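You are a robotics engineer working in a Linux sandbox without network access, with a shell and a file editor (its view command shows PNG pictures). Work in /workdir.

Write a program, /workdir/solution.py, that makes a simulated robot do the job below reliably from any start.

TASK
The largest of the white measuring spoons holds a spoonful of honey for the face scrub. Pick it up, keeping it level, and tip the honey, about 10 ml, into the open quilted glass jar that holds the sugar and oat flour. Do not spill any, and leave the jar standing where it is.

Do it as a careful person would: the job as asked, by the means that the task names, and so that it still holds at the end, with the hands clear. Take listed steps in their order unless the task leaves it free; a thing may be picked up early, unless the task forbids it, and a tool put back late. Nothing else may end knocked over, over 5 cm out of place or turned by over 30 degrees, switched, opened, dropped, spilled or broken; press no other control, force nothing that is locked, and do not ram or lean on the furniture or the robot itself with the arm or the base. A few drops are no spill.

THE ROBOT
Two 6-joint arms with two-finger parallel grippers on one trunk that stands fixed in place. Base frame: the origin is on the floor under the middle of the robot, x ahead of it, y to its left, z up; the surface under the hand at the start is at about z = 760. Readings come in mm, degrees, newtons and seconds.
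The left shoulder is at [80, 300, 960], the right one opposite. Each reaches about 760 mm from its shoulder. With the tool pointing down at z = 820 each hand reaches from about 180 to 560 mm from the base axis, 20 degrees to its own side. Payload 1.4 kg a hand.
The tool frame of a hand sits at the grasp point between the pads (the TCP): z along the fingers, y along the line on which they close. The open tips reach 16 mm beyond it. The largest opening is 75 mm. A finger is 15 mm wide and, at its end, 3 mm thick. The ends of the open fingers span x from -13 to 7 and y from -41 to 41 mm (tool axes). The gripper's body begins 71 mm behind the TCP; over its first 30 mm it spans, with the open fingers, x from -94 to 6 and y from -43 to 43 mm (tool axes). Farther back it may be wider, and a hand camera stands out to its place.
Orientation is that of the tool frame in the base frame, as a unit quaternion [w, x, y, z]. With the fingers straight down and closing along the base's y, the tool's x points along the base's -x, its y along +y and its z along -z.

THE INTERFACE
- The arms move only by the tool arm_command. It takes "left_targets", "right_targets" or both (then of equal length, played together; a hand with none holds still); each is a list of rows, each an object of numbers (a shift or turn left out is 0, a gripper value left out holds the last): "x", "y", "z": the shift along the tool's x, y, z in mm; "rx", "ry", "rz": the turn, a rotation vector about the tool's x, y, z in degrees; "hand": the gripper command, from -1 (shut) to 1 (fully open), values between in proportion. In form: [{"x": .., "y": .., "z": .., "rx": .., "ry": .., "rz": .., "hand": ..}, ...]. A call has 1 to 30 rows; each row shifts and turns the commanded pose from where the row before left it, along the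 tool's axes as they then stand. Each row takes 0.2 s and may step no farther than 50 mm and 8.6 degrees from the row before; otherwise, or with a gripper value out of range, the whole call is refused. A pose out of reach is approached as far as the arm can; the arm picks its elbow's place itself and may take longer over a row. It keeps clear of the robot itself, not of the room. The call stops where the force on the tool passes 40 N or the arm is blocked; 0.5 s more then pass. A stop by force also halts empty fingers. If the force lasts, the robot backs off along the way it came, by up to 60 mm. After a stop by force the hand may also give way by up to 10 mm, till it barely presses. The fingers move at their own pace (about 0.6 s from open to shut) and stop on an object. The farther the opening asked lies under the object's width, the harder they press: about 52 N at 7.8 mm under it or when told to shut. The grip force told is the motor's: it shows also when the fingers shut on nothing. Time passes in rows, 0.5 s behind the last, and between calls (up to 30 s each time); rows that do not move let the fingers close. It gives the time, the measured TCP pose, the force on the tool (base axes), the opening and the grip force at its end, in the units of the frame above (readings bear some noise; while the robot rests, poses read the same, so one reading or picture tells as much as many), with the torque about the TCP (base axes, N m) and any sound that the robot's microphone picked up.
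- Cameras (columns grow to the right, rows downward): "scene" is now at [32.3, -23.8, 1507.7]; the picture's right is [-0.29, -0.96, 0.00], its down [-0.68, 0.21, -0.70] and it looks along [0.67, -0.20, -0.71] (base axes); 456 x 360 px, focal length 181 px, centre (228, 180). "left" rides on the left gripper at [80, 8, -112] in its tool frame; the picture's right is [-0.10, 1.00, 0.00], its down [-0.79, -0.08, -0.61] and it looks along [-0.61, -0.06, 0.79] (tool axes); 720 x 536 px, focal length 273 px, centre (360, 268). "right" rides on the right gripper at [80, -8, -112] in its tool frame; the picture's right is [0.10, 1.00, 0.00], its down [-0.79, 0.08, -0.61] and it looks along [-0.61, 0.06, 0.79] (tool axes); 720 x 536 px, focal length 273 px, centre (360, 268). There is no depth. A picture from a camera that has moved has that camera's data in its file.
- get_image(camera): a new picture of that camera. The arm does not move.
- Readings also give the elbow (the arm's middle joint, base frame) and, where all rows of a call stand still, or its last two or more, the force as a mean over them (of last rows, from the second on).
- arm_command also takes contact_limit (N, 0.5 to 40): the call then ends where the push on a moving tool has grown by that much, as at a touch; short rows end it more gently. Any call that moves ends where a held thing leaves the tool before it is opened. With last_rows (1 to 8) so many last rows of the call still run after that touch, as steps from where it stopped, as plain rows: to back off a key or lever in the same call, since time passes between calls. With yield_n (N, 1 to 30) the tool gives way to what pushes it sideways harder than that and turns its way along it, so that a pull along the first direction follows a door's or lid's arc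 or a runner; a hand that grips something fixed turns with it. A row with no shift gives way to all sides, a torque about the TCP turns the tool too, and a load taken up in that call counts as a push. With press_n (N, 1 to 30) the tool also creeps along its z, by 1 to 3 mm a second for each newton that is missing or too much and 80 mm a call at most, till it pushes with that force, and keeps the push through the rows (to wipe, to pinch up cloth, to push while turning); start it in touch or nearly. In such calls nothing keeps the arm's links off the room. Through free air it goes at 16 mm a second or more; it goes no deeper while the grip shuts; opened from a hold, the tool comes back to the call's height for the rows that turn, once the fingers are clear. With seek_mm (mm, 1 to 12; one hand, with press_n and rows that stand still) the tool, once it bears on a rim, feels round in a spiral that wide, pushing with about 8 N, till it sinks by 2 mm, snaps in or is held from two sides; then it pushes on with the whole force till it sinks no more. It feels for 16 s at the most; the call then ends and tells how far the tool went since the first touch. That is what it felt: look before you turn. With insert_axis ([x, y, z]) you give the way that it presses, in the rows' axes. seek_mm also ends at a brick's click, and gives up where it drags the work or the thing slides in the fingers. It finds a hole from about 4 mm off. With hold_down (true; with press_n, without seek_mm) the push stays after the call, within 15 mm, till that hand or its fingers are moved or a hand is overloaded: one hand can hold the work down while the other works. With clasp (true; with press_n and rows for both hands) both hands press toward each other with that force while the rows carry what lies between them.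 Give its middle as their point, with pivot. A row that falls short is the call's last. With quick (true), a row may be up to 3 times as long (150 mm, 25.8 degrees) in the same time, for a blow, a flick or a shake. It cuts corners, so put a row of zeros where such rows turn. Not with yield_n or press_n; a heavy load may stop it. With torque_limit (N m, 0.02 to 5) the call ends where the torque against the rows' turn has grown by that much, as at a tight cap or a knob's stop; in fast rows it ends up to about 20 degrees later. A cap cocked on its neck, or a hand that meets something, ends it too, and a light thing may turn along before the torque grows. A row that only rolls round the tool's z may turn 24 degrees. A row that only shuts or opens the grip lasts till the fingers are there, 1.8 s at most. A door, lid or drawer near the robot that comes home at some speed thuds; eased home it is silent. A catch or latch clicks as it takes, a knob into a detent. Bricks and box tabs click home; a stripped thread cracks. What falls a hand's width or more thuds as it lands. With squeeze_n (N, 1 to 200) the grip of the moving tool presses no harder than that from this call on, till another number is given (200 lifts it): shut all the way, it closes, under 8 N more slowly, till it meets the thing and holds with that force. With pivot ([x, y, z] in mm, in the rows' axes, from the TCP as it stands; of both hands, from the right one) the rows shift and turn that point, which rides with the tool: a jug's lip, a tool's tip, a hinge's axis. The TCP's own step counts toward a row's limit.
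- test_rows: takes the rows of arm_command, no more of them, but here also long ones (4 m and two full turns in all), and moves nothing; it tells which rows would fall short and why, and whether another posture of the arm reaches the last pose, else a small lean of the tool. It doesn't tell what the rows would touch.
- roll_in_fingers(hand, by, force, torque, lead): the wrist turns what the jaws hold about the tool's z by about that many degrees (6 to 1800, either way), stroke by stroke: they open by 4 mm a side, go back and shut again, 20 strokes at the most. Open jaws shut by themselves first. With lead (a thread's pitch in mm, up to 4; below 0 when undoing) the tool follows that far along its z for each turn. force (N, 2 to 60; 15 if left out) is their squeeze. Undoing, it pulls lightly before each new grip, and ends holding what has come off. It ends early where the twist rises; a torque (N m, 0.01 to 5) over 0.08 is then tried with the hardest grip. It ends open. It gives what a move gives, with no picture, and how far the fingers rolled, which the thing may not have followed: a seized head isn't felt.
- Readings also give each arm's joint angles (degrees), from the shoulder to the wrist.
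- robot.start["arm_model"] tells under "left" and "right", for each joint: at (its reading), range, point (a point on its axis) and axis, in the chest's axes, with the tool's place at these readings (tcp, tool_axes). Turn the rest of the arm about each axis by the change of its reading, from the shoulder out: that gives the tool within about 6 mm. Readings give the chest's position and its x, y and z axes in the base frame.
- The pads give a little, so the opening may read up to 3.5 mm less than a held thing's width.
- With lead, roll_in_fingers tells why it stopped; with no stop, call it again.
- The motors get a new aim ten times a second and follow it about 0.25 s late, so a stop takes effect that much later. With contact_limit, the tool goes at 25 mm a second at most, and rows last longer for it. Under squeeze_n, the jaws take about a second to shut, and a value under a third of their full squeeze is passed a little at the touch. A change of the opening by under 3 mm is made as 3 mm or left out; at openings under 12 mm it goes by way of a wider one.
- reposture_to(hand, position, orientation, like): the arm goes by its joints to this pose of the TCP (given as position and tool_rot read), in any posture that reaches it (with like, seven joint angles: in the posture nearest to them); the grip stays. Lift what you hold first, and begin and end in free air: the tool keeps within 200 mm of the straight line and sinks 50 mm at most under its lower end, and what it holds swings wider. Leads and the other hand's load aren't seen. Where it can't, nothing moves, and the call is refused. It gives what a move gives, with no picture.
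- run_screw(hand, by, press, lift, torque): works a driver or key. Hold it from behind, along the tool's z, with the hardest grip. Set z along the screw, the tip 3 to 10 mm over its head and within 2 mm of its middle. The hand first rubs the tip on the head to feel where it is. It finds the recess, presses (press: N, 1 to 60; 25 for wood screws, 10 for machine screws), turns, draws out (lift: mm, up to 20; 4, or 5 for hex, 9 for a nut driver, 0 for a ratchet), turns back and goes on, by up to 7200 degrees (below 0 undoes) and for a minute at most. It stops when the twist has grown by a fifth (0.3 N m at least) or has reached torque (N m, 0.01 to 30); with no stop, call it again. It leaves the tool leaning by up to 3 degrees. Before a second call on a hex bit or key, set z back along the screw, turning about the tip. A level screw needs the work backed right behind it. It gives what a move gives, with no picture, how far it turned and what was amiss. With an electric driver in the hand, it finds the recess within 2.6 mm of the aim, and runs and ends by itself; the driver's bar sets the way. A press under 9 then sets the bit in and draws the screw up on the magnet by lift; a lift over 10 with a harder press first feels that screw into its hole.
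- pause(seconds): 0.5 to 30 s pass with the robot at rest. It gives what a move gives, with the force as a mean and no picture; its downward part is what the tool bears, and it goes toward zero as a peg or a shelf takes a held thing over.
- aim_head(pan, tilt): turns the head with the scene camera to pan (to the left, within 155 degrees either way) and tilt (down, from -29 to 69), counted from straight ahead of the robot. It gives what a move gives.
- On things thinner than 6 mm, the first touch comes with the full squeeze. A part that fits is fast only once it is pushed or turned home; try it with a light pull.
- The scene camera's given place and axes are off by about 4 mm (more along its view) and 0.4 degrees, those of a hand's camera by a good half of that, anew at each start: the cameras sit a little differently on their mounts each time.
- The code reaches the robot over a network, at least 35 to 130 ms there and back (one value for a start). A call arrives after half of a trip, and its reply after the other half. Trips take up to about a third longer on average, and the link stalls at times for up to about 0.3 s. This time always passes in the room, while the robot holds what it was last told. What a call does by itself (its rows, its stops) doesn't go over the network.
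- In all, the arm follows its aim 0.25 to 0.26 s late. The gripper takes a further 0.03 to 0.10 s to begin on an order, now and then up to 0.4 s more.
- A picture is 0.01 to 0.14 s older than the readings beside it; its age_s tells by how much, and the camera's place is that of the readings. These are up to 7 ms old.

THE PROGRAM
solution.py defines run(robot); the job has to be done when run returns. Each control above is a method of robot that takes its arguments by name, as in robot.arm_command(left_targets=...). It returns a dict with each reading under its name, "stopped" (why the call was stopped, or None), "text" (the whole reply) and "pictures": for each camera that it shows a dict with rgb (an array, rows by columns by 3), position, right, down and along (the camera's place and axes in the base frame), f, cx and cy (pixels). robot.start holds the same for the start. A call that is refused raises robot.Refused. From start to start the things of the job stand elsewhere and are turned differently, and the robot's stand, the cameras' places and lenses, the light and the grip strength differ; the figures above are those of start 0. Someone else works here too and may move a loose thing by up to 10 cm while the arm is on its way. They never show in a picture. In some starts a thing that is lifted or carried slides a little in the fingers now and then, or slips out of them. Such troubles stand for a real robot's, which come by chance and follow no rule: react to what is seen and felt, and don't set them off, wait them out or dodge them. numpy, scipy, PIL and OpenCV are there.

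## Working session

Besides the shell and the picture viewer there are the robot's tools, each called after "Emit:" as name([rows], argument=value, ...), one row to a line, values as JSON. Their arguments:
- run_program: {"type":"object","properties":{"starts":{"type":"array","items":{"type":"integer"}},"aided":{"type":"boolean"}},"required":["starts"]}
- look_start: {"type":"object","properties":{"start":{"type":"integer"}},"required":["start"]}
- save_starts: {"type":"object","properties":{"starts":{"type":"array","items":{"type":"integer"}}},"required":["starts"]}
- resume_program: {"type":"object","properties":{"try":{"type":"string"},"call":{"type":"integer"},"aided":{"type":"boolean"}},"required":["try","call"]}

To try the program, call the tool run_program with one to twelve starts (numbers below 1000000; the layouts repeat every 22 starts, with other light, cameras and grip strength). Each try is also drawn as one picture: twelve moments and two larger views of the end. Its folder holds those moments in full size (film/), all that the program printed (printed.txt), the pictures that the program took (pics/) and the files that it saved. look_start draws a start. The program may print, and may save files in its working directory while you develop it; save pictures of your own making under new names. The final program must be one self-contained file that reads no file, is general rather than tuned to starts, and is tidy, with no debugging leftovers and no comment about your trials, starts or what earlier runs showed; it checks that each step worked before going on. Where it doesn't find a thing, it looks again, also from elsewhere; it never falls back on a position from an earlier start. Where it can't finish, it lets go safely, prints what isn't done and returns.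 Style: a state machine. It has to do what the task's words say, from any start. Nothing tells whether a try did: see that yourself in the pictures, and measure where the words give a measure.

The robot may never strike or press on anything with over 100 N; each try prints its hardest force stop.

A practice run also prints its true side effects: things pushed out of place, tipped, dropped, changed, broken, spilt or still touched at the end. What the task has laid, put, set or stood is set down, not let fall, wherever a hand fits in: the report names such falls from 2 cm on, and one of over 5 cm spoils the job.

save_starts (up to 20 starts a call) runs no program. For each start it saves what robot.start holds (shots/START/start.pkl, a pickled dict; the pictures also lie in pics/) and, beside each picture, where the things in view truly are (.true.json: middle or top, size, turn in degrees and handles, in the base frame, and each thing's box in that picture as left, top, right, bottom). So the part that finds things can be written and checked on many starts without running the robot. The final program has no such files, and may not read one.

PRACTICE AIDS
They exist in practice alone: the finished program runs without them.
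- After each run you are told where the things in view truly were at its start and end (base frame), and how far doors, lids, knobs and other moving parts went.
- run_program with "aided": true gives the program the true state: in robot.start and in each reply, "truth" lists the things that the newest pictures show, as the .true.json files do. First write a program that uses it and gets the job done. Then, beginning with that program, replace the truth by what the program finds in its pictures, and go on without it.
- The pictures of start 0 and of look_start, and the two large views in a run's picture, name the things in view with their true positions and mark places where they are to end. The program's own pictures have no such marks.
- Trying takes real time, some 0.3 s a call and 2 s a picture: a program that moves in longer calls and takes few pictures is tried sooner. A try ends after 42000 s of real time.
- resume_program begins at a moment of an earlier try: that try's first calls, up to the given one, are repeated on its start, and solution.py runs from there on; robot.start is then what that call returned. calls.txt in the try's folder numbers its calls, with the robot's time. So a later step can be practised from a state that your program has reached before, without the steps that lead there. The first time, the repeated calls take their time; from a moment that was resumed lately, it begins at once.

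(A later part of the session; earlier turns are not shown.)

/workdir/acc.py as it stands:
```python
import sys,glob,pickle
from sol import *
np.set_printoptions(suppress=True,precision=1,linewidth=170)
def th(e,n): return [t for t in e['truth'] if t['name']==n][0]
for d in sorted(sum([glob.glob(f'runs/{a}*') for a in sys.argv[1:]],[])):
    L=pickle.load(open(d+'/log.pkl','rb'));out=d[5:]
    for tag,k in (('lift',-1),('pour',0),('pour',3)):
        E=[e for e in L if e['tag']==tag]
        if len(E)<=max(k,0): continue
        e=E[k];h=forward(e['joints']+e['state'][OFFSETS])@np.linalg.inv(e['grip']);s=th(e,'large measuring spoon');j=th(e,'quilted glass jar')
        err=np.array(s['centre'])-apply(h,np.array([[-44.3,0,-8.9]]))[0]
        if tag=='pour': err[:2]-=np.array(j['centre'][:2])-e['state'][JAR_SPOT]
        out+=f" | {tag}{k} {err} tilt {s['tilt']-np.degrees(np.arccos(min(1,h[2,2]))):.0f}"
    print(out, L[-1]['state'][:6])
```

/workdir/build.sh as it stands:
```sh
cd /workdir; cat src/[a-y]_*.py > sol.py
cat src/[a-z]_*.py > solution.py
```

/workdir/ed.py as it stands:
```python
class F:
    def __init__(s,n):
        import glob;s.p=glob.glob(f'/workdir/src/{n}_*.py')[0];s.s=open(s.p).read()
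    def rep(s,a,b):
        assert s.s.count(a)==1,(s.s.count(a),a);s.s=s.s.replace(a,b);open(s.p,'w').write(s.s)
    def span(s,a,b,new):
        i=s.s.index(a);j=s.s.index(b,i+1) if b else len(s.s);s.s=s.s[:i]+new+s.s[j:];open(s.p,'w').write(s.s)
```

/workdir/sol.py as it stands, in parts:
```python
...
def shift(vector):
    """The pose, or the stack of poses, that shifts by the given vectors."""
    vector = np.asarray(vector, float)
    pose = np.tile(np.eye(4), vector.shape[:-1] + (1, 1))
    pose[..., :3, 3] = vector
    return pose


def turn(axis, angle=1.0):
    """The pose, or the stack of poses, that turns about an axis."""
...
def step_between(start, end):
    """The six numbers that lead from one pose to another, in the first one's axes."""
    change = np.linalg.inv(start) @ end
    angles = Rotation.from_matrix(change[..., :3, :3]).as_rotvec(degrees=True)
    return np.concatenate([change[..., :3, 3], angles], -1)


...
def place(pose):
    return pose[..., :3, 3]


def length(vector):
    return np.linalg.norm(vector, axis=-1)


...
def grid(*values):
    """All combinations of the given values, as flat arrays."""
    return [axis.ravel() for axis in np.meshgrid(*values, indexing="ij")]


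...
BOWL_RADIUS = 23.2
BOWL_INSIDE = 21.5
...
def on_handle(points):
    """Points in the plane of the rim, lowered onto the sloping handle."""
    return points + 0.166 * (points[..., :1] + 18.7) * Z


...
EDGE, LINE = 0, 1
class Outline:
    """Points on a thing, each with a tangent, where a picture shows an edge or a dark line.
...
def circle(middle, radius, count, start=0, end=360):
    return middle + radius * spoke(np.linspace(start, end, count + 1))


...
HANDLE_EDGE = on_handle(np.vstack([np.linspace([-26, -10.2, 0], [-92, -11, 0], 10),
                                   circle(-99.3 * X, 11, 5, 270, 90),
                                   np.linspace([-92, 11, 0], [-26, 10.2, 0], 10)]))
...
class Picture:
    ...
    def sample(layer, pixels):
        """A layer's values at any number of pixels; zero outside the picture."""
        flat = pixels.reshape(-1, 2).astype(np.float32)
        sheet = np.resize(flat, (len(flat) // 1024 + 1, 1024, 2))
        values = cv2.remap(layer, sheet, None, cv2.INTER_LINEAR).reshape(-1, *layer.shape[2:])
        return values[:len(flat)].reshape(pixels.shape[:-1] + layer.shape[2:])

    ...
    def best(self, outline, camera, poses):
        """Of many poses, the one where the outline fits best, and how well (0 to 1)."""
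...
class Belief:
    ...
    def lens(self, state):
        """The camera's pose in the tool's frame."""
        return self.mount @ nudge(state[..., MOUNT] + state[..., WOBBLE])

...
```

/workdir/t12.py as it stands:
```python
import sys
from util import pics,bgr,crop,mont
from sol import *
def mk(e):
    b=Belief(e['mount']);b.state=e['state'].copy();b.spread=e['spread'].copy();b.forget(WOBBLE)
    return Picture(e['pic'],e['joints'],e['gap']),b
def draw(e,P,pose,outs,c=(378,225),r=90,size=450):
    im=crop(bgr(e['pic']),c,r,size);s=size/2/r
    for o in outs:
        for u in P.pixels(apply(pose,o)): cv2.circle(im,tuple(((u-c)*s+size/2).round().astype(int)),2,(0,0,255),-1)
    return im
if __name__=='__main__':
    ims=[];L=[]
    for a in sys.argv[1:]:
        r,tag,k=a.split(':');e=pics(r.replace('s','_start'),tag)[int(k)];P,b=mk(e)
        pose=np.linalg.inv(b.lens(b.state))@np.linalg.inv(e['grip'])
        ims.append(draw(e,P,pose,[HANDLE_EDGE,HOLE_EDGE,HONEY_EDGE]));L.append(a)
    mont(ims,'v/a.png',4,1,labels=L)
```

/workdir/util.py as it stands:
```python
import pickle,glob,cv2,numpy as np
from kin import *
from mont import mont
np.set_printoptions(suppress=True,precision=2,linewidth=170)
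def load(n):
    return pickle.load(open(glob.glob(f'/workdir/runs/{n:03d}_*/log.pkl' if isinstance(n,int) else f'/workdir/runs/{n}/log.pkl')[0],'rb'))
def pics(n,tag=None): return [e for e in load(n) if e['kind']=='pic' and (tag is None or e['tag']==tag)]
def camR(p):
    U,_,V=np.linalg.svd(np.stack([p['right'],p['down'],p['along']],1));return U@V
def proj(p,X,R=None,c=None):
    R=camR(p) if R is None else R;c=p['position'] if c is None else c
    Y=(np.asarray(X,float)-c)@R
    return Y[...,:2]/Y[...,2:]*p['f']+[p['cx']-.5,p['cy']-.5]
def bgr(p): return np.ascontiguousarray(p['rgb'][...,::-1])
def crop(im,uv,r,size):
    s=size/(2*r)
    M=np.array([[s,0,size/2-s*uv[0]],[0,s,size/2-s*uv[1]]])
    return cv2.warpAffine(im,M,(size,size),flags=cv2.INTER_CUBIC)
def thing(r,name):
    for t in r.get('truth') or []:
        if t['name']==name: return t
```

Emit:
run_program(starts=[1104,1105,1106,1111,1112,1116,1120,1101], aided=true)

```text
start 1104: the program ran to its end; ended at 188 s after 82 calls; force stops 0; side effects: none; picture: runs/013_start1104/film.png
truly, at the start (base frame, mm): large measuring spoon middle [690.0, -70.0, 769.0], turned 126.0 degrees; quilted glass jar middle [513.0, -85.0, 811.0], turned 168.0 degrees; vanilla cap middle [510.0, 345.0, 858.0], turned -78.0 degrees; vanilla extract bottle middle [510.0, 345.0, 811.0], turned -78.0 degrees; metal screw band middle [535.0, 249.0, 768.0], turned -60.0 degrees; small measuring spoon middle [541.0, -299.0, 765.0], turned -2.0 degrees; flat metal lid middle [535.0, 248.0, 761.0], turned -76.0 degrees; medium measuring spoon middle [559.0, -250.0, 766.0], turned 7.0 degrees; mixing spatula middle [520.0, -175.0, 762.0], turned -12.0 degrees; lid middle [550.0, 485.0, 834.0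], turned -105.0 degrees; kitchen scale middle [525.0, -475.0, 769.0], turned -90.0 degrees; honey bottle middle [566.0, 141.0, 788.0], turned -66.0 degrees; tea tree oil bottle middle [550.0, 485.0, 800.0], turned -105.0 degrees; kitchen scale tare button middle [439.0, -530.0, 779.0], slid to -0.0 (shut 0.0, open 2.0); honey cap middle [643.0, 175.0, 788.0], turned -66.0 degrees; honey flip lid middle [655.0, 180.0, 789.0], turned to 0.0 degrees (shut 0.0, open 165.0)
truly, at the end (base frame, mm): large measuring spoon middle [318.0, -94.0, 769.0], turned 38.0 degrees; quilted glass jar middle [513.0, -85.0, 811.0], turned 168.0 degrees; vanilla cap middle [510.0, 345.0, 858.0], turned -78.0 degrees; vanilla extract bottle middle [510.0, 345.0, 811.0], turned -78.0 degrees; metal screw band middle [535.0, 249.0, 768.0], turned -60.0 degrees; flat metal lid middle [535.0, 248.0, 761.0], turned -76.0 degrees; mixing spatula middle [520.0, -175.0, 762.0], turned -12.0 degrees; lid middle [585.0, 415.0, 834.0], turned -80.0 degrees; lavender oil bottle middle [585.0, 415.0, 800.0], turned -80.0 degrees; lid middle [550.0, 485.0, 834.0], turned -105.0 degrees; honey bottle middle [566.0, 141.0, 788.0], turned -66.0 degrees; tea tree oil bottle middle [550.0, 485.0, 800.0], turned -105.0 degrees; medium measuring spoon middle [559.0, -250.0, 766.0], turned 7.0 degrees; small measuring spoon middle [541.0, -299.0, 765.0], turned -2.0 degrees; gift jar lid middle [505.0, 600.0, 811.0], turned -90.0 degrees; small gift jar middle [505.0, 600.0, 788.0], turned -90.0 degrees
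truly, parts that move: kitchen scale tare button slides from 0 (shut) to 2 (open) mm: -0 at the start, -0 to -0 on the way, -0 at the end; honey flip lid turns from 0 (shut) to 165 (open) degrees: 0 at the start, 0 to 0 on the way, 0 at the end
SLIP? fetch 145.6 [12.6  1.7 -1.2  5.1] [14.   3.8  2.9 -0.4]
SLIP? lift 188.2 [ 8.7  1.8 -0.5 -0.2] [ -7.5 -16.2 -56.4  -0.7]
TEXT lift 188.2 ['stopped in row 9 (right hand): the held thing left the tool; the commanded pose is now the measured one']
Not done: Blocked('stopped in row 9 (right hand): the held thing left the tool; the commanded pose is now the measured one')
search survey choose turn_handle relocate choose fetch relocate choose pick lift

start 1105: the program ran to its end; ended at 202 s after 93 calls; force stops 0; side effects: none; picture: runs/013_start1105/film.png
truly, at the start (base frame, mm): large measuring spoon middle [655.0, -138.0, 769.0], turned 99.0 degrees; quilted glass jar middle [455.0, -138.0, 811.0], turned 62.0 degrees; vanilla cap middle [510.0, 245.0, 858.0], turned -78.0 degrees; vanilla extract bottle middle [510.0, 245.0, 811.0], turned -78.0 degrees; mixing spatula middle [520.0, -275.0, 762.0], turned -12.0 degrees; tea tree oil bottle middle [550.0, 385.0, 800.0], turned -105.0 degrees; lavender oil bottle middle [585.0, 315.0, 800.0], turned -80.0 degrees; medium measuring spoon middle [559.0, -350.0, 766.0], turned 7.0 degrees; metal screw band middle [535.0, 149.0, 768.0], turned -60.0 degrees; gift jar lid middle [505.0, 500.0, 811.0], turned -90.0 degrees; flat metal lid middle [535.0, 148.0, 761.0], turned -76.0 degrees; small gift jar middle [505.0, 500.0, 788.0], turned -90.0 degrees; honey bottle middle [566.0, 41.0, 788.0], turned -66.0 degrees; kitchen scale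 middle [525.0, -575.0, 769.0], turned -90.0 degrees; brown sugar tub lid middle [735.0, 335.0, 832.0], turned -76.0 degrees; eucalyptus oil bottle middle [465.0, 625.0, 800.0], turned -70.0 degrees
truly, at the end (base frame, mm): large measuring spoon middle [332.0, -41.0, 769.0], turned 36.0 degrees; quilted glass jar middle [455.0, -138.0, 811.0], turned 62.0 degrees; vanilla cap middle [510.0, 245.0, 858.0], turned -78.0 degrees; vanilla extract bottle middle [510.0, 245.0, 811.0], turned -78.0 degrees; lid middle [550.0, 385.0, 834.0], turned -105.0 degrees; lid middle [585.0, 315.0, 834.0], turned -80.0 degrees; tea tree oil bottle middle [550.0, 385.0, 800.0], turned -105.0 degrees; lavender oil bottle middle [585.0, 315.0, 800.0], turned -80.0 degrees; metal screw band middle [535.0, 149.0, 768.0], turned -60.0 degrees; gift jar lid middle [505.0, 500.0, 811.0], turned -90.0 degrees; flat metal lid middle [535.0, 148.0, 761.0], turned -76.0 degrees; small gift jar middle [505.0, 500.0, 788.0], turned -90.0 degrees; honey bottle middle [566.0, 41.0, 788.0], turned -66.0 degrees; lid middle [465.0, 625.0, 834.0], turned -70.0 degrees; brown sugar tub lid middle [735.0, 335.0, 832.0], turned -76.0 degrees; eucalyptus oil bottle middle [465.0, 625.0, 800.0], turned -70.0 degrees
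truly, parts that move: honey flip lid turns from 0 (shut) to 165 (open) degrees: 0 at the start, 0 to 0 on the way, 0 at the end
SLIP? fetch 61.1 [11.2 -5.7  1.2 -0.2] [16.4 -8.   0.7  0.8]
SLIP? fetch 74.7 [15.9 -5.5 -0.2  6.7] [15.5 -3.2  1.1 -0.2]
SLIP? pour 135.7 [12.2 -4.9  1.6 -0.2] [10.1 -2.1  1.2  3.5]
SLIP? put_down 177.9 [ 8.8 -1.3  0.4  2.9] [  6.5 -10.2  -0.3   3.2]
search survey choose fetch relocate choose pick lift sight_jar pour put_down

start 1106: the program ran to its end; ended at 249 s after 111 calls; force stops 0; side effects: none; picture: runs/013_start1106/film.png
truly, at the start (base frame, mm): large measuring spoon middle [647.0, -7.0, 769.0], turned 137.0 degrees; quilted glass jar middle [511.0, 51.0, 811.0], turned -90.0 degrees; vanilla cap middle [460.0, 345.0, 858.0], turned -78.0 degrees; vanilla extract bottle middle [460.0, 345.0, 811.0], turned -78.0 degrees; metal screw band middle [485.0, 249.0, 768.0], turned -60.0 degrees; small measuring spoon middle [491.0, -299.0, 765.0], turned -2.0 degrees; flat metal lid middle [485.0, 248.0, 761.0], turned -76.0 degrees; medium measuring spoon middle [509.0, -250.0, 766.0], turned 7.0 degrees; mixing spatula middle [470.0, -175.0, 762.0], turned -12.0 degrees; honey bottle middle [516.0, 141.0, 788.0], turned -66.0 degrees; lid middle [500.0, 485.0, 834.0], turned -105.0 degrees; kitchen scale middle [475.0, -475.0, 769.0], turned -90.0 degrees; tea tree oil bottle middle [500.0, 485.0, 800.0], turned -105.0 degrees; honey cap middle [593.0, 175.0, 788.0], turned -66.0 degrees; kitchen scale tare button middle [389.0, -530.0, 779.0], slid to -0.0 (shut 0.0, open 2.0); gift jar lid middle [455.0, 600.0, 811.0], turned -90.0 degrees
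truly, at the end (base frame, mm): large measuring spoon middle [434.0, -93.0, 769.0], turned 20.0 degrees; quilted glass jar middle [511.0, 51.0, 811.0], turned -90.0 degrees; vanilla cap middle [460.0, 345.0, 858.0], turned -78.0 degrees; vanilla extract bottle middle [460.0, 345.0, 811.0], turned -78.0 degrees; metal screw band middle [485.0, 249.0, 768.0], turned -60.0 degrees; flat metal lid middle [485.0, 248.0, 761.0], turned -76.0 degrees; lid middle [535.0, 415.0, 834.0], turned -80.0 degrees; lavender oil bottle middle [535.0, 415.0, 800.0], turned -80.0 degrees; honey bottle middle [516.0, 141.0, 788.0], turned -66.0 degrees; lid middle [500.0, 485.0, 834.0], turned -105.0 degrees; tea tree oil bottle middle [500.0, 485.0, 800.0], turned -105.0 degrees; mixing spatula middle [470.0, -175.0, 762.0], turned -12.0 degrees; honey cap middle [593.0, 175.0, 788.0], turned -66.0 degrees; honey flip lid middle [605.0, 180.0, 789.0], turned to 0.0 degrees (shut 0.0, open 165.0); medium measuring spoon middle [509.0, -250.0, 766.0], turned 7.0 degrees; small measuring spoon middle [491.0, -299.0, 765.0], turned -2.0 degrees
truly, parts that move: kitchen scale tare button slides from 0 (shut) to 2 (open) mm: -0 at the start, -0 to -0 on the way, -0 at the end; honey flip lid turns from 0 (shut) to 165 (open) degrees: 0 at the start, 0 to 0 on the way, 0 at the end
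search survey choose turn_handle relocate choose fetch relocate choose pick lift sight_jar pour put_down

start 1111: the program ran to its end; ended at 180 s after 82 calls; force stops 0; side effects: none; picture: runs/013_start1111/film.png
truly, at the start (base frame, mm): large measuring spoon middle [657.0, -156.0, 769.0], turned -87.0 degrees; quilted glass jar middle [561.0, -49.0, 811.0], turned -90.0 degrees; vanilla cap middle [510.0, 245.0, 858.0], turned -78.0 degrees; vanilla extract bottle middle [510.0, 245.0, 811.0], turned -78.0 degrees; mixing spatula middle [520.0, -275.0, 762.0], turned -12.0 degrees; tea tree oil bottle middle [550.0, 385.0, 800.0], turned -105.0 degrees; lavender oil bottle middle [585.0, 315.0, 800.0], turned -80.0 degrees; medium measuring spoon middle [559.0, -350.0, 766.0], turned 7.0 degrees; small measuring spoon middle [541.0, -399.0, 765.0], turned -2.0 degrees; metal screw band middle [535.0, 149.0, 768.0], turned -60.0 degrees; gift jar lid middle [505.0, 500.0, 811.0], turned -90.0 degrees; flat metal lid middle [535.0, 148.0, 761.0], turned -76.0 degrees; small gift jar middle [505.0, 500.0, 788.0], turned -90.0 degrees; honey bottle middle [566.0, 41.0, 788.0], turned -66.0 degrees; kitchen scale middle [525.0, -575.0, 769.0], turned -90.0 degrees; brown sugar tub lid middle [735.0, 335.0, 832.0], turned -76.0 degrees
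truly, at the end (base frame, mm): large measuring spoon middle [606.0, -178.0, 769.0], turned -40.0 degrees; quilted glass jar middle [561.0, -49.0, 811.0], turned -90.0 degrees; vanilla cap middle [510.0, 245.0, 858.0], turned -78.0 degrees; vanilla extract bottle middle [510.0, 245.0, 811.0], turned -78.0 degrees; lid middle [550.0, 385.0, 834.0], turned -105.0 degrees; lid middle [585.0, 315.0, 834.0], turned -80.0 degrees; tea tree oil bottle middle [550.0, 385.0, 800.0], turned -105.0 degrees; lavender oil bottle middle [585.0, 315.0, 800.0], turned -80.0 degrees; metal screw band middle [535.0, 149.0, 768.0], turned -60.0 degrees; gift jar lid middle [505.0, 500.0, 811.0], turned -90.0 degrees; flat metal lid middle [535.0, 148.0, 761.0], turned -76.0 degrees; small gift jar middle [505.0, 500.0, 788.0], turned -90.0 degrees; mixing spatula middle [520.0, -275.0, 762.0], turned -12.0 degrees; honey bottle middle [566.0, 41.0, 788.0], turned -66.0 degrees; medium measuring spoon middle [559.0, -350.0, 766.0], turned 7.0 degrees; honey cap middle [643.0, 75.0, 788.0], turned -66.0 degrees
truly, parts that move: honey flip lid turns from 0 (shut) to 165 (open) degrees: 0 at the start, 0 to 0 on the way, 0 at the end
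search survey choose turn_handle relocate choose pick lift sight_jar pour put_down

start 1112: the program ran to its end; ended at 105 s after 49 calls; force stops 0; side effects: none; picture: runs/013_start1112/film.png
truly, at the start (base frame, mm): large measuring spoon middle [643.0, -74.0, 769.0], turned 154.0 degrees; quilted glass jar middle [523.0, 8.0, 811.0], turned -9.0 degrees; vanilla cap middle [510.0, 345.0, 858.0], turned -78.0 degrees; vanilla extract bottle middle [510.0, 345.0, 811.0], turned -78.0 degrees; metal screw band middle [535.0, 249.0, 768.0], turned -60.0 degrees; small measuring spoon middle [541.0, -299.0, 765.0], turned -2.0 degrees; flat metal lid middle [535.0, 248.0, 761.0], turned -76.0 degrees; medium measuring spoon middle [559.0, -250.0, 766.0], turned 7.0 degrees; mixing spatula middle [520.0, -175.0, 762.0], turned -12.0 degrees; kitchen scale middle [525.0, -475.0, 769.0], turned -90.0 degrees; honey bottle middle [566.0, 141.0, 788.0], turned -66.0 degrees; lid middle [550.0, 485.0, 834.0], turned -105.0 degrees; kitchen scale tare button middle [439.0, -530.0, 779.0], slid to -0.0 (shut 0.0, open 2.0); tea tree oil bottle middle [550.0, 485.0, 800.0], turned -105.0 degrees; honey cap middle [643.0, 175.0, 788.0], turned -66.0 degrees; honey flip lid middle [655.0, 180.0, 789.0], turned to 0.0 degrees (shut 0.0, open 165.0)
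truly, at the end (base frame, mm): large measuring spoon middle [381.0, -94.0, 769.0], turned 43.0 degrees; quilted glass jar middle [523.0, 8.0, 811.0], turned -9.0 degrees; vanilla cap middle [510.0, 345.0, 858.0], turned -78.0 degrees; vanilla extract bottle middle [510.0, 345.0, 811.0], turned -78.0 degrees; mixing spatula middle [520.0, -175.0, 762.0], turned -12.0 degrees; metal screw band middle [535.0, 249.0, 768.0], turned -60.0 degrees; flat metal lid middle [535.0, 248.0, 761.0], turned -76.0 degrees; lid middle [585.0, 415.0, 834.0], turned -80.0 degrees; lavender oil bottle middle [585.0, 415.0, 800.0], turned -80.0 degrees; lid middle [550.0, 485.0, 834.0], turned -105.0 degrees; honey bottle middle [566.0, 141.0, 788.0], turned -66.0 degrees; tea tree oil bottle middle [550.0, 485.0, 800.0], turned -105.0 degrees; medium measuring spoon middle [559.0, -250.0, 766.0], turned 7.0 degrees; small measuring spoon middle [541.0, -299.0, 765.0], turned -2.0 degrees; honey cap middle [643.0, 175.0, 788.0], turned -66.0 degrees; honey flip lid middle [655.0, 180.0, 789.0], turned to 0.0 degrees (shut 0.0, open 165.0)
truly, parts that move: kitchen scale tare button slides from 0 (shut) to 2 (open) mm: -0 at the start, -0 to -0 on the way, -0 at the end; honey flip lid turns from 0 (shut) to 165 (open) degrees: 0 at the start, 0 to 0 on the way, 0 at the end
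SLIP? fetch 104.9 [-0.9  4.   1.1 -0.2] [ 24.2  -6.5 -28.4  -0.5]
TEXT fetch 104.9 ['stopped in row 28 (right hand): the held thing left the tool; the commanded pose is now the measured one']
Not done: Blocked('stopped in row 28 (right hand): the held thing left the tool; the commanded pose is now the measured one')
search survey choose turn_handle relocate choose fetch

start 1116: the program ran to its end; ended at 212 s after 97 calls; force stops 0; side effects: none; picture: runs/013_start1116/film.png
truly, at the start (base frame, mm): large measuring spoon middle [745.0, -114.0, 769.0], turned -163.0 degrees; quilted glass jar middle [569.0, -41.0, 811.0], turned 22.0 degrees; vanilla extract bottle middle [560.0, 345.0, 811.0], turned -78.0 degrees; metal screw band middle [585.0, 249.0, 768.0], turned -60.0 degrees; small measuring spoon middle [591.0, -299.0, 765.0], turned -2.0 degrees; flat metal lid middle [585.0, 248.0, 761.0], turned -76.0 degrees; mixing spatula middle [570.0, -175.0, 762.0], turned -12.0 degrees; medium measuring spoon middle [609.0, -250.0, 766.0], turned 7.0 degrees; kitchen scale tare button middle [489.0, -530.0, 779.0], slid to -0.0 (shut 0.0, open 2.0); kitchen scale middle [575.0, -475.0, 769.0], turned -90.0 degrees; honey bottle middle [616.0, 141.0, 788.0], turned -66.0 degrees; tea tree oil bottle middle [600.0, 485.0, 800.0], turned -105.0 degrees; honey cap middle [693.0, 175.0, 788.0], turned -66.0 degrees; gift jar lid middle [555.0, 600.0, 811.0], turned -90.0 degrees; honey flip lid middle [705.0, 180.0, 789.0], turned to 0.0 degrees (shut 0.0, open 165.0); small gift jar middle [555.0, 600.0, 788.0], turned -90.0 degrees
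truly, at the end (base frame, mm): large measuring spoon middle [378.0, -241.0, 769.0], turned -72.0 degrees; quilted glass jar middle [569.0, -41.0, 811.0], turned 22.0 degrees; vanilla extract bottle middle [560.0, 345.0, 811.0], turned -78.0 degrees; metal screw band middle [585.0, 249.0, 768.0], turned -60.0 degrees; flat metal lid middle [585.0, 248.0, 761.0], turned -76.0 degrees; lid middle [635.0, 415.0, 834.0], turned -80.0 degrees; lavender oil bottle middle [635.0, 415.0, 800.0], turned -80.0 degrees; honey bottle middle [616.0, 141.0, 788.0], turned -66.0 degrees; tea tree oil bottle middle [600.0, 485.0, 800.0], turned -105.0 degrees; mixing spatula middle [570.0, -175.0, 762.0], turned -12.0 degrees; small measuring spoon middle [591.0, -299.0, 765.0], turned -2.0 degrees; medium measuring spoon middle [609.0, -250.0, 766.0], turned 7.0 degrees; honey cap middle [693.0, 175.0, 788.0], turned -66.0 degrees; gift jar lid middle [555.0, 600.0, 811.0], turned -90.0 degrees; honey flip lid middle [705.0, 180.0, 789.0], turned to 0.0 degrees (shut 0.0, open 165.0); small gift jar middle [555.0, 600.0, 788.0], turned -90.0 degrees
truly, parts that move: kitchen scale tare button slides from 0 (shut) to 2 (open) mm: -0 at the start, -0 to -0 on the way, -0 at the end; honey flip lid turns from 0 (shut) to 165 (open) degrees: 0 at the start, 0 to 0 on the way, 0 at the end
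SLIP? fetch 60.9 [ 13.7 -12.2  -6.9  -0.7] [13.6 -6.1 -6.6  0.7]
SLIP? fetch 77.4 [13.6 -3.7 -5.1 -0.2] [19.8 -4.1  3.3 -1.7]
SLIP? pour 174.1 [19.8 -9.7 -1.5  1.7] [14.8 -6.9 -2.9  1.2]
search survey choose fetch relocate choose pick lift sight_jar pour put_down

start 1120: the program ran to its end; ended at 213 s after 94 calls; force stops 0; side effects: none; picture: runs/013_start1120/film.png
truly, at the start (base frame, mm): large measuring spoon middle [657.0, -65.0, 769.0], turned -122.0 degrees; quilted glass jar middle [438.0, -21.0, 811.0], turned -54.0 degrees; vanilla cap middle [460.0, 345.0, 858.0], turned -78.0 degrees; vanilla extract bottle middle [460.0, 345.0, 811.0], turned -78.0 degrees; small measuring spoon middle [491.0, -299.0, 765.0], turned -2.0 degrees; metal screw band middle [485.0, 249.0, 768.0], turned -60.0 degrees; flat metal lid middle [485.0, 248.0, 761.0], turned -76.0 degrees; medium measuring spoon middle [509.0, -250.0, 766.0], turned 7.0 degrees; mixing spatula middle [470.0, -175.0, 762.0], turned -12.0 degrees; lid middle [500.0, 485.0, 834.0], turned -105.0 degrees; honey bottle middle [516.0, 141.0, 788.0], turned -66.0 degrees; kitchen scale middle [475.0, -475.0, 769.0], turned -90.0 degrees; tea tree oil bottle middle [500.0, 485.0, 800.0], turned -105.0 degrees; kitchen scale tare button middle [389.0, -530.0, 779.0], slid to -0.0 (shut 0.0, open 2.0); honey cap middle [593.0, 175.0, 788.0], turned -66.0 degrees; honey flip lid middle [605.0, 180.0, 789.0], turned to 0.0 degrees (shut 0.0, open 165.0)
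truly, at the end (base frame, mm): large measuring spoon middle [283.0, -239.0, 769.0], turned -65.0 degrees; quilted glass jar middle [438.0, -21.0, 811.0], turned -54.0 degrees; vanilla cap middle [460.0, 345.0, 858.0], turned -78.0 degrees; vanilla extract bottle middle [460.0, 345.0, 811.0], turned -78.0 degrees; metal screw band middle [485.0, 249.0, 768.0], turned -60.0 degrees; flat metal lid middle [485.0, 248.0, 761.0], turned -76.0 degrees; lid middle [535.0, 415.0, 834.0], turned -80.0 degrees; lavender oil bottle middle [535.0, 415.0, 800.0], turned -80.0 degrees; lid middle [500.0, 485.0, 834.0], turned -105.0 degrees; honey bottle middle [516.0, 141.0, 788.0], turned -66.0 degrees; tea tree oil bottle middle [500.0, 485.0, 800.0], turned -105.0 degrees; mixing spatula middle [470.0, -175.0, 762.0], turned -12.0 degrees; honey cap middle [593.0, 175.0, 788.0], turned -66.0 degrees; honey flip lid middle [605.0, 180.0, 789.0], turned to 0.0 degrees (shut 0.0, open 165.0); medium measuring spoon middle [509.0, -250.0, 766.0], turned 7.0 degrees; small measuring spoon middle [491.0, -299.0, 765.0], turned -2.0 degrees
truly, parts that move: kitchen scale tare button slides from 0 (shut) to 2 (open) mm: -0 at the start, -0 to -0 on the way, -0 at the end; honey flip lid turns from 0 (shut) to 165 (open) degrees: 0 at the start, 0 to 0 on the way, 0 at the end
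search survey choose fetch relocate choose pick lift sight_jar pour put_down

start 1101: the program ran to its end; ended at 218 s after 96 calls; force stops 0; side effects: none; picture: runs/013_start1101/film.png
truly, at the start (base frame, mm): large measuring spoon middle [675.0, -145.0, 769.0], turned -133.0 degrees; quilted glass jar middle [561.0, -49.0, 811.0], turned -90.0 degrees; vanilla cap middle [510.0, 245.0, 858.0], turned -78.0 degrees; vanilla extract bottle middle [510.0, 245.0, 811.0], turned -78.0 degrees; mixing spatula middle [520.0, -275.0, 762.0], turned -12.0 degrees; lid middle [550.0, 385.0, 834.0], turned -105.0 degrees; lid middle [585.0, 315.0, 834.0], turned -80.0 degrees; tea tree oil bottle middle [550.0, 385.0, 800.0], turned -105.0 degrees; lavender oil bottle middle [585.0, 315.0, 800.0], turned -80.0 degrees; medium measuring spoon middle [559.0, -350.0, 766.0], turned 7.0 degrees; small measuring spoon middle [541.0, -399.0, 765.0], turned -2.0 degrees; gift jar lid middle [505.0, 500.0, 811.0], turned -90.0 degrees; metal screw band middle [535.0, 149.0, 768.0], turned -60.0 degrees; flat metal lid middle [535.0, 148.0, 761.0], turned -76.0 degrees; small gift jar middle [505.0, 500.0, 788.0], turned -90.0 degrees; kitchen scale middle [525.0, -575.0, 769.0], turned -90.0 degrees
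truly, at the end (base frame, mm): large measuring spoon middle [436.0, -169.0, 769.0], turned 107.0 degrees; quilted glass jar middle [561.0, -49.0, 811.0], turned -90.0 degrees; vanilla cap middle [510.0, 245.0, 858.0], turned -78.0 degrees; vanilla extract bottle middle [510.0, 245.0, 811.0], turned -78.0 degrees; lid middle [550.0, 385.0, 834.0], turned -105.0 degrees; lid middle [585.0, 315.0, 834.0], turned -80.0 degrees; tea tree oil bottle middle [550.0, 385.0, 800.0], turned -105.0 degrees; lavender oil bottle middle [585.0, 315.0, 800.0], turned -80.0 degrees; gift jar lid middle [505.0, 500.0, 811.0], turned -90.0 degrees; metal screw band middle [535.0, 149.0, 768.0], turned -60.0 degrees; flat metal lid middle [535.0, 148.0, 761.0], turned -76.0 degrees; small gift jar middle [505.0, 500.0, 788.0], turned -90.0 degrees; mixing spatula middle [520.0, -275.0, 762.0], turned -12.0 degrees; honey bottle middle [566.0, 41.0, 788.0], turned -66.0 degrees; medium measuring spoon middle [559.0, -350.0, 766.0], turned 7.0 degrees; small measuring spoon middle [541.0, -399.0, 765.0], turned -2.0 degrees
truly, parts that move: honey flip lid turns from 0 (shut) to 165 (open) degrees: 0 at the start, 0 to 0 on the way, 0 at the end
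SLIP? pour 181.1 [-3.5  2.8 -4.4 -1.1] [-6.4 10.1 -3.4 -0.3]
search survey choose fetch relocate choose pick lift sight_jar pour put_down
```

```bash
cd /workdir && python3 acc.py 013; tail -3 runs/013_start1104/calls.txt | cut -c1-300; for s in 1105 1101; do grep -A40 '== lift' runs/013_start$s/trace.txt | sed 's/tcp \[[^]]*\]//' | cut -c1-140; done; python3 t12.py 013s1105:lift:2 013s1105:pour:0 013s1105:pour:-1 013s1101:lift:2 013s1101:pour:-1 013s1116:lift:2 013s1116:pour:0 013s1116:pour:-1
```

```text
013_start1101 | lift-1 [-6.5  8.  -2.1] tilt 1 | pour0 [-0.6  3.9 -1.8] tilt 1 | pour3 [ 0.  -0.  -4.8] tilt -1 [ 0.   0.2 -0.5 -0.6  1.4 -2.5]
013_start1104 | lift-1 [ 8.7  1.8 -0.5] tilt -0 [ 0.1  0.2  0.2  1.6  0.5 -1.3]
013_start1105 | lift-1 [12.1 -8.4 -1. ] tilt 1 | pour0 [-0.8  0.5  1.6] tilt -0 | pour3 [-2.1  0.6  3.5] tilt 3 [-0.1  0.2  0.2  2.7 -2.   0.7]
013_start1106 | lift-1 [-7.7  1.2  0.1] tilt -1 | pour0 [0.8 0.3 0.9] tilt -0 | pour3 [ 0.4 -0.8 -0.4] tilt -0 [ 0.   0.4 -0.8  0.1  1.   1.1]
013_start1111 | lift-1 [11.4 -1.3 -1. ] tilt -0 | pour0 [ 1.4 -1.1 -1.6] tilt -0 | pour3 [-0.2 -0.1  0.9] tilt -0 [ 0.1  0.5 -0.2  4.1 -0.2 -0.9]
013_start1112 [ 0.1  0.3 -0.4  0.5  1.2 -0.2]
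013_start1116 | lift-1 [14.3 -6.3 -2.2] tilt -0 | pour0 [ 0.5  3.9 -1.2] tilt 1 | pour3 [ 1.9 -0.2 -3.6] tilt 1 [ 0.3  0.4  0.1  2.7 -1.8 -2.6]
013_start1120 | lift-1 [-6.4 -1.6 -1. ] tilt 1 | pour0 [ 1.2 -0.7 -1.1] tilt 2 | pour3 [ 0.2 -1.  -1.7] tilt 1 [-0.   0.2 -0.2 -1.3 -0.8 -0.7]
80 185.4 s arm_command
81 185.4 s get_image
82 188.2 s arm_command
== lift 114.9
pic 14 114.9  gap 19.5 bel [322.3 -27.3 767.7] 36 0 true ([336.0, -36.0, 769.0], 35.0, 0)
pic 15 117.7  gap 19.5 bel [321.2 -30.7 782. ] 36 0 true ([334.0, -38.0, 782.0], 35.0, 1)
pic 16 122.6  gap 19.5 bel [320.9 -31.6 899. ] 36 0 true ([333.0, -40.0, 898.0], 35.0, 1)
== sight_jar 122.6
pic 17 125.8  gap 19.5 bel [359.5 -82.9 951.8] 38 0 true ([370.0, -89.0, 952.0], 38.0, 0) J0.67 (1.8)
== pour 125.8 (array([-10. , -46.3,  -0.2]), 112)
pic 18 132.4  gap 19.5 bel [403.8 -87.1 891.4] -46 0 true ([416.0, -92.0, 893.0], -47.0, 0)
SLIP? 135.7 [10.1 -2.1  1.2  3.5]
pic 19 135.7  gap 19.2 bel [405.9 -83.9 905.8] -49 17 true ([416.0, -86.0, 907.0], -49.0, 21)
pic 20 139.1  gap 19.2 bel [411.5 -87.1 924.6] -51 36 true ([422.0, -91.0, 927.0], -51.0, 39)
pic 21 142.3  gap 19.2 bel [420.  -96.2 931.5] -50 55 true ([431.0, -101.0, 935.0], -49.0, 58)
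pic 22 145.6  gap 19.2 bel [ 426.3 -110.9  942.5] -40 74 true ([438.0, -117.0, 946.0], -33.0, 77)
pic 23 148.8  gap 19.2 bel [ 432.3 -129.2  946.3] 31 93 true ([444.0, -136.0, 949.0], 46.0, 96)
pic 24 152.0  gap 19.2 bel [ 440.7 -150.4  947.6] 76 112 true ([452.0, -158.0, 949.0], 77.0, 115)
pic 25 158.8  gap 19.2 bel [ 441.  -151.2  946.9] 75 112 true ([452.0, -159.0, 949.0], 77.0, 115)
pic 26 172.0  gap 19.2 bel [403.2 -86.7 890.6] -46 0 true ([412.0, -88.0, 891.0], -47.0, 3)
== put_down 172.0
SLIP? 177.9 [  6.5 -10.2  -0.3   3.2]
pic 27 201.7  gap 75.0 bel [320.4 -31.2 768.9] 36 0 true ([332.0, -41.0, 769.0], 36.0, 0)
== lift 133.3
pic 14 133.3  gap 19.5 bel [ 447.5 -177.1  770.2] 107 1 true ([441.0, -169.0, 769.0], 108.0, 0)
pic 15 135.7  gap 19.5 bel [ 443.8 -177.9  781. ] 107 0 true ([437.0, -169.0, 779.0], 108.0, 1)
pic 16 140.4  gap 19.5 bel [ 442.5 -177.   898.1] 107 0 true ([436.0, -169.0, 896.0], 108.0, 1)
== sight_jar 140.4
pic 17 144.5  gap 19.5 bel [476.8 -82.7 951.8] 86 0 true ([470.0, -74.0, 949.0], 86.0, 1) J0.50 (3.4)
== pour 144.5 (array([30. , 75.7,  0.2]), 112)
pic 18 149.3  gap 19.5 bel [ 560.1 -114.1  893.8] 76 0 true ([554.0, -103.0, 892.0], 76.0, 1)
pic 19 152.4  gap 19.5 bel [ 562.2 -116.5  903.9] 78 17 true ([557.0, -108.0, 901.0], 78.0, 16)
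pic 20 155.5  gap 19.5 bel [ 565.4 -109.5  919.6] 77 36 true ([560.0, -101.0, 916.0], 78.0, 35)
pic 21 158.6  gap 19.5 bel [ 563.5 -101.2  924.8] 72 55 true ([558.0, -94.0, 920.0], 72.0, 54)
pic 22 161.6  gap 19.5 bel [559.6 -89.1 937.8] 57 74 true ([555.0, -83.0, 932.0], 58.0, 73)
pic 23 164.7  gap 19.5 bel [549.8 -73.  942. ] 29 93 true ([546.0, -68.0, 936.0], 30.0, 92)
pic 24 167.8  gap 19.5 bel [538.7 -58.9 942.8] 5 112 true ([535.0, -56.0, 939.0], 6.0, 111)
pic 25 174.4  gap 19.5 bel [538.5 -58.8 942.4] 5 112 true ([535.0, -56.0, 938.0], 6.0, 111)
SLIP? 181.1 [-6.4 10.1 -3.4 -0.3]
pic 26 187.3  gap 19.5 bel [ 558.6 -115.1  889.9] 76 0 true ([553.0, -104.0, 888.0], 76.0, 1)
== put_down 187.3
pic 27 217.6  gap 74.6 bel [ 442.8 -178.   768.9] 107 0 true ([436.0, -169.0, 769.0], 107.0, 0)
```

View /workdir/v/a.png

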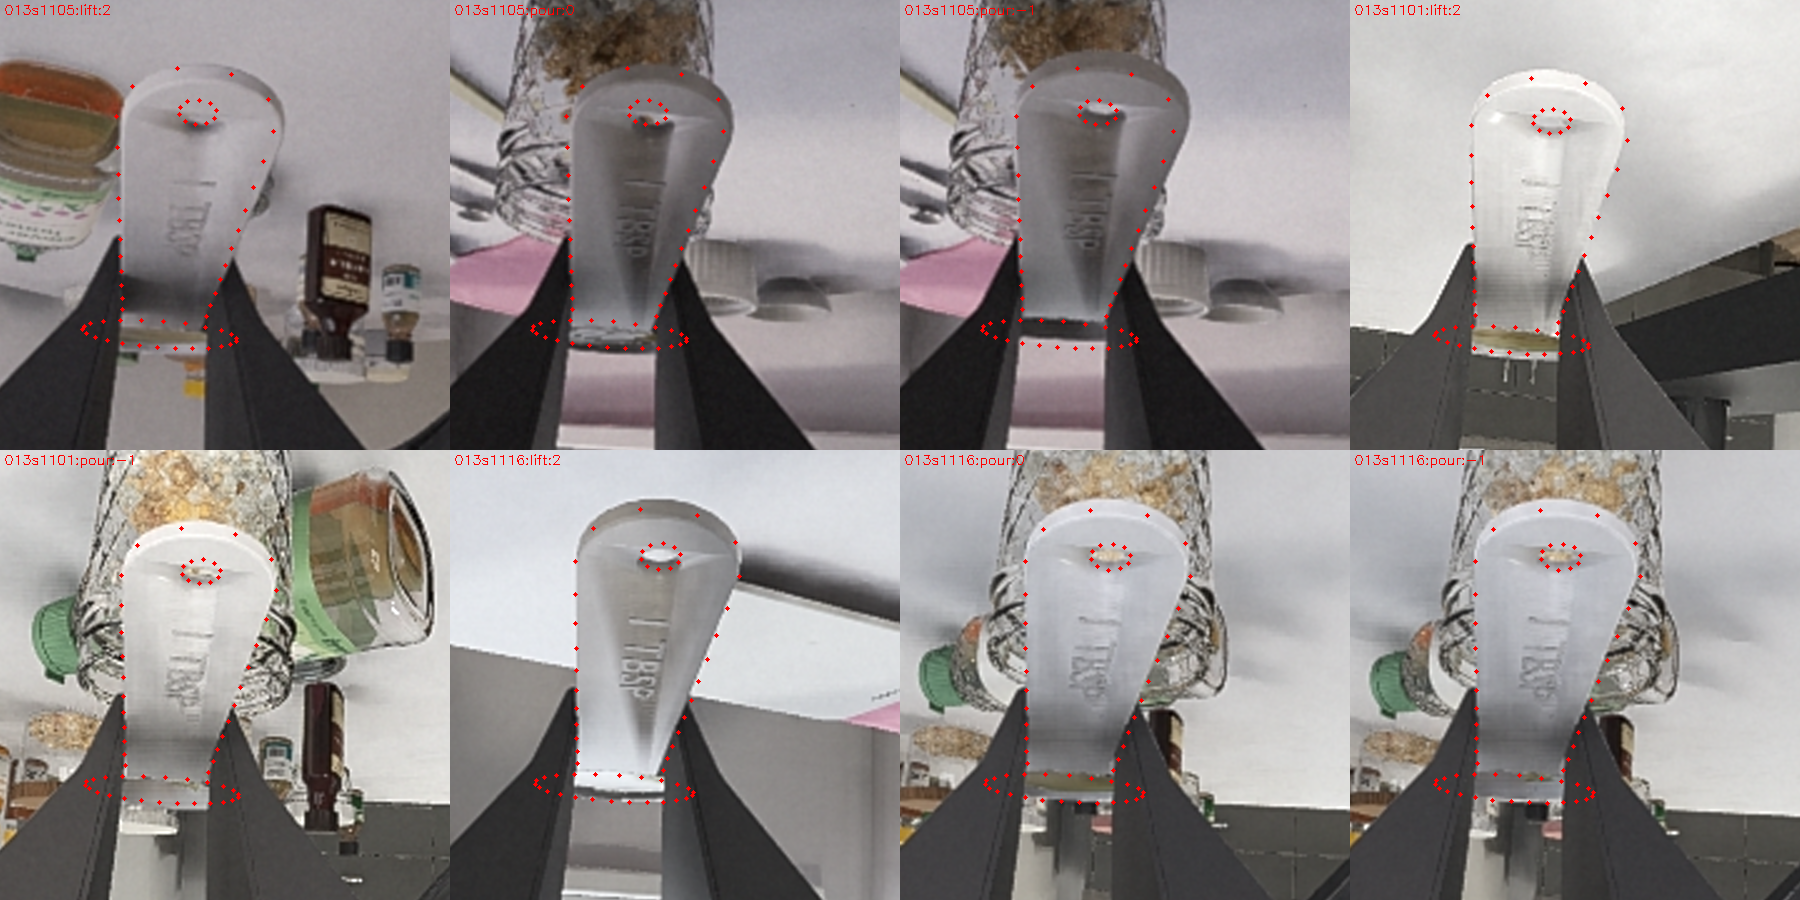

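```bash
cd /workdir && python3 - <<'E'
from ed import F
f=F('c')
f.rep("EDGE, LINE = 0, 1","EDGE, ANY_EDGE, LINE = range(3)")
f.rep("    An edge is brighter on the right of its tangent than on the left.\n","    An EDGE is brighter on the right of its tangent than on the left; ANY_EDGE on either side.\n")
f.rep("""        if kind == EDGE:
            slopes = self.sample(self.slopes, pixels)
            strength, whole = (slopes * normals).sum(-1), length(slopes)
        else:
            bends = self.sample(self.bends, pixels) * [1, 2, 1]
            strength = (bends * normals[..., [0, 0, 1]] * normals[..., [0, 1, 1]]).sum(-1)
            whole = length(bends * [1, 0.5 ** 0.5, 1])
""","""        if kind == LINE:
            bends = self.sample(self.bends, pixels) * [1, 2, 1]
            strength = (bends * normals[..., [0, 0, 1]] * normals[..., [0, 1, 1]]).sum(-1)
            whole = length(bends * [1, 0.5 ** 0.5, 1])
        else:
            slopes = self.sample(self.slopes, pixels)
            strength, whole = (slopes * normals).sum(-1), length(slopes)
        if kind == ANY_EDGE:
            strength = abs(strength)
""")
f.rep("JAR = Outline(","""HELD_SPOON = Outline(ANY_EDGE, HANDLE_EDGE[:10], HANDLE_EDGE[-10:],     # as seen from behind
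                     on_handle(circle(-98.5 * X, 11, 12, 270, 90)),
                     on_handle(circle(-98.5 * X, 11, 12, 255, 105)) - 2.4 * Z,
                     circle(0, BOWL_INSIDE, 6, 160, 200), circle(0, BOWL_RADIUS, 6, -18, 18))
JAR = Outline(""")
f.rep("def find_jar(",'''def find_grip(picture, lens, grip):
    """The tool's pose in the frame of the held spoon, which may have slid between the pads."""
    def slid(spoon, *values):
        x, z, pitch, yaw = grid(*values)
        between = place(grip) - 4 * Z
        return spoon @ shift(between + np.outer(x, X) + np.outer(z, Z)) @ turn(Z, yaw) @ turn(Y, pitch) @ shift(-between)

    fine = np.linspace(-0.4, 0.4, 5)
    spoon, kept = picture.best(HELD_SPOON, lens, slid(np.linalg.inv(grip), fine, fine, fine, np.arange(-2, 2.1, 0.4)))
    other, _ = picture.best(HELD_SPOON, lens, slid(spoon, np.arange(-7, 7.1), np.arange(-5, 5.1, 0.7), np.arange(-10, 10.1, 0.4), 0))
    other, score = picture.best(HELD_SPOON, lens, slid(other, fine, fine, fine, 2 * fine))
    return np.linalg.inv(other), score, kept


def find_jar(''')
E
sh build.sh; cat > t14.py <<'E'
from t12 import *
import glob,time
np.set_printoptions(suppress=True,precision=1,linewidth=170)
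for d in sorted(sum([glob.glob(f'runs/{a}*') for a in sys.argv[1:]],[])):
    out=[]
    for e in pics(d[5:]):
        if e['grip'] is None or e['tag']=='fetch': continue
        P,b=mk(e);g,s,k=find_grip(P,b.lens(b.state),e['grip'])
        out.append([*step_between(np.linalg.inv(e['grip'])@shift(-42*X),np.linalg.inv(g)@shift(-42*X))[[0,2,4,5]],s*10])
    if out:
        o=np.array(out);m=np.median(o,0);print(d[5:],m,'pitch',o[:,2],'min score %.1f'%o[:,4].min(),'dx dev %.1f'%abs(o[:,0]-m[0]).max())
E
time python3 t14.py 010 013
```

```text
010_start12 [-0.6  1.4 -1.4 -0.8  8.1] pitch [-6.  -1.4 -1.   0.4 -4.2 -1.6 -2.  -2.  -0.2  0.  -0.4 -0.6 -3.4] min score 7.3 dx dev 4.6
010_start13 [ 5.4  2.1 -1.9 -0.8  8. ] pitch [-1.2 -3.  -2.  -1.2 -3.  -2.  -2.  -0.4 -1.6 -2.  -1.8 -1.  -1.4 -2.2] min score 6.4 dx dev 3.7
010_start14 [ 2.3  0.1 -0.8 -0.   8.5] pitch [-1.6 -2.2 -0.6 -1.6 -1.8 -0.8 -0.2  0.   1.4  1.4 -1.  -0.4 -1.4] min score 7.9 dx dev 5.4
010_start15 [ 0.7 -0.9 -1.2 -0.   8.1] pitch [-3.4 -1.2 -6.4 -1.8 -0.6 -1.  -1.  -1.   0.  -0.8 -5.2 -3.6 -1.4] min score 6.7 dx dev 4.1
010_start17 [ 1.8  1.4 -1.2 -0.   7.9] pitch [-6.4 -2.4  1.  -2.2 -1.  -0.6 -3.2 -1.8  3.  -1.2 -1.   0.8 -1.2] min score 7.1 dx dev 4.0
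010_start18 [ 1.7  1.7 -1.2 -0.   8.3] pitch [ 4.  -0.8  1.2 -2.  -2.  -1.4 -1.6 -1.4  0.2  1.4 -2.2  2.  -1.2] min score 7.5 dx dev 4.9
010_start19 [ 3.1  0.9 -0.8 -0.4  8.5] pitch [-0.8 -0.8 -1.2 -1.2 -1.  -0.6 -2.2  0.4 -0.4 -0.6  1.6  1.6 -4.4] min score 8.2 dx dev 2.1
010_start21 [ 0.9  2.  -0.4 -0.8  8.5] pitch [ 0.  -0.2 -0.4 -0.6 -1.4 -0.6 -1.2 -0.8 -0.  -0.2  0.  -0.2 -4. ] min score 8.1 dx dev 2.4
013_start1101 [ 3.4 -0.5 -0.4  0.   8.4] pitch [-0.8 -1.2 -1.   1.2  0.  -1.4  1.6 -0.2  1.6 -1.2 -0.4 -0.4 -0.6] min score 7.8 dx dev 7.6
013_start1104 [-1.1  1.3  0.4 -0.6  7.8] pitch [0.8 0. ] min score 7.6 dx dev 0.1
013_start1105 [-0.3  1.1  1.6 -1.2  7.8] pitch [-2.  -2.6 -2.2 -1.  -2.6  1.8  1.6  1.6  0.4  2.4  2.4  1.8  2. ] min score 7.2 dx dev 5.2
013_start1106 [-0.1  0.9 -1.2  0.4  8. ] pitch [-1.8 -0.4 -2.2 -1.8 -0.6 -0.6 -0.8 -1.2 -2.  -0.6 -2.4 -2.6 -1.2] min score 7.4 dx dev 6.6
013_start1111 [-2.4  1.  -0.8 -1.6  8.6] pitch [-1.2  2.6 -0.4 -0.2 -0.2 -1.2 -2.  -2.  -0.4 -0.8 -0.8 -0.8 -0.2] min score 7.2 dx dev 2.2
013_start1116 [ 3.8 -1.7  0.   0.   8.4] pitch [-0.4  1.6 -0.  -8.8  0.2 -0.4 -0.  -0.8  0.2  0.8  1.2  0.   0.4] min score 8.1 dx dev 4.6
013_start1120 [ 0.8 -0.8 -0.2 -0.   8.3] pitch [-0.2 -0.2  0.  -7.   0.4  0.6 -0.6 -1.2 -1.   0.8  0.4  0.2 -2. ] min score 7.4 dx dev 3.1
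real	0m23.470s
user	0m21.734s
sys	0m1.339s
```

```bash
cd /workdir && ls runs | tail -3 && grep -n "def find_grip" -A14 src/c_vision.py | cut -c1-160
```

```text
013_start1112
013_start1116
013_start1120
183:def find_grip(picture, lens, grip):
184-    """The tool's pose in the frame of the held spoon, which may have slid between the pads."""
185-    def slid(spoon, *values):
186-        x, z, pitch, yaw = grid(*values)
187-        between = place(grip) - 4 * Z
188-        return spoon @ shift(between + np.outer(x, X) + np.outer(z, Z)) @ turn(Z, yaw) @ turn(Y, pitch) @ shift(-between)
189-
190-    fine = np.linspace(-0.4, 0.4, 5)
191-    spoon, kept = picture.best(HELD_SPOON, lens, slid(np.linalg.inv(grip), fine, fine, fine, np.arange(-2, 2.1, 0.4)))
192-    other, _ = picture.best(HELD_SPOON, lens, slid(spoon, np.arange(-7, 7.1), np.arange(-5, 5.1, 0.7), np.arange(-10, 10.1, 0.4), 0))
193-    other, score = picture.best(HELD_SPOON, lens, slid(other, fine, fine, fine, 2 * fine))
194-    return np.linalg.inv(other), score, kept
195-
196-
197-def find_jar(picture, camera):
```

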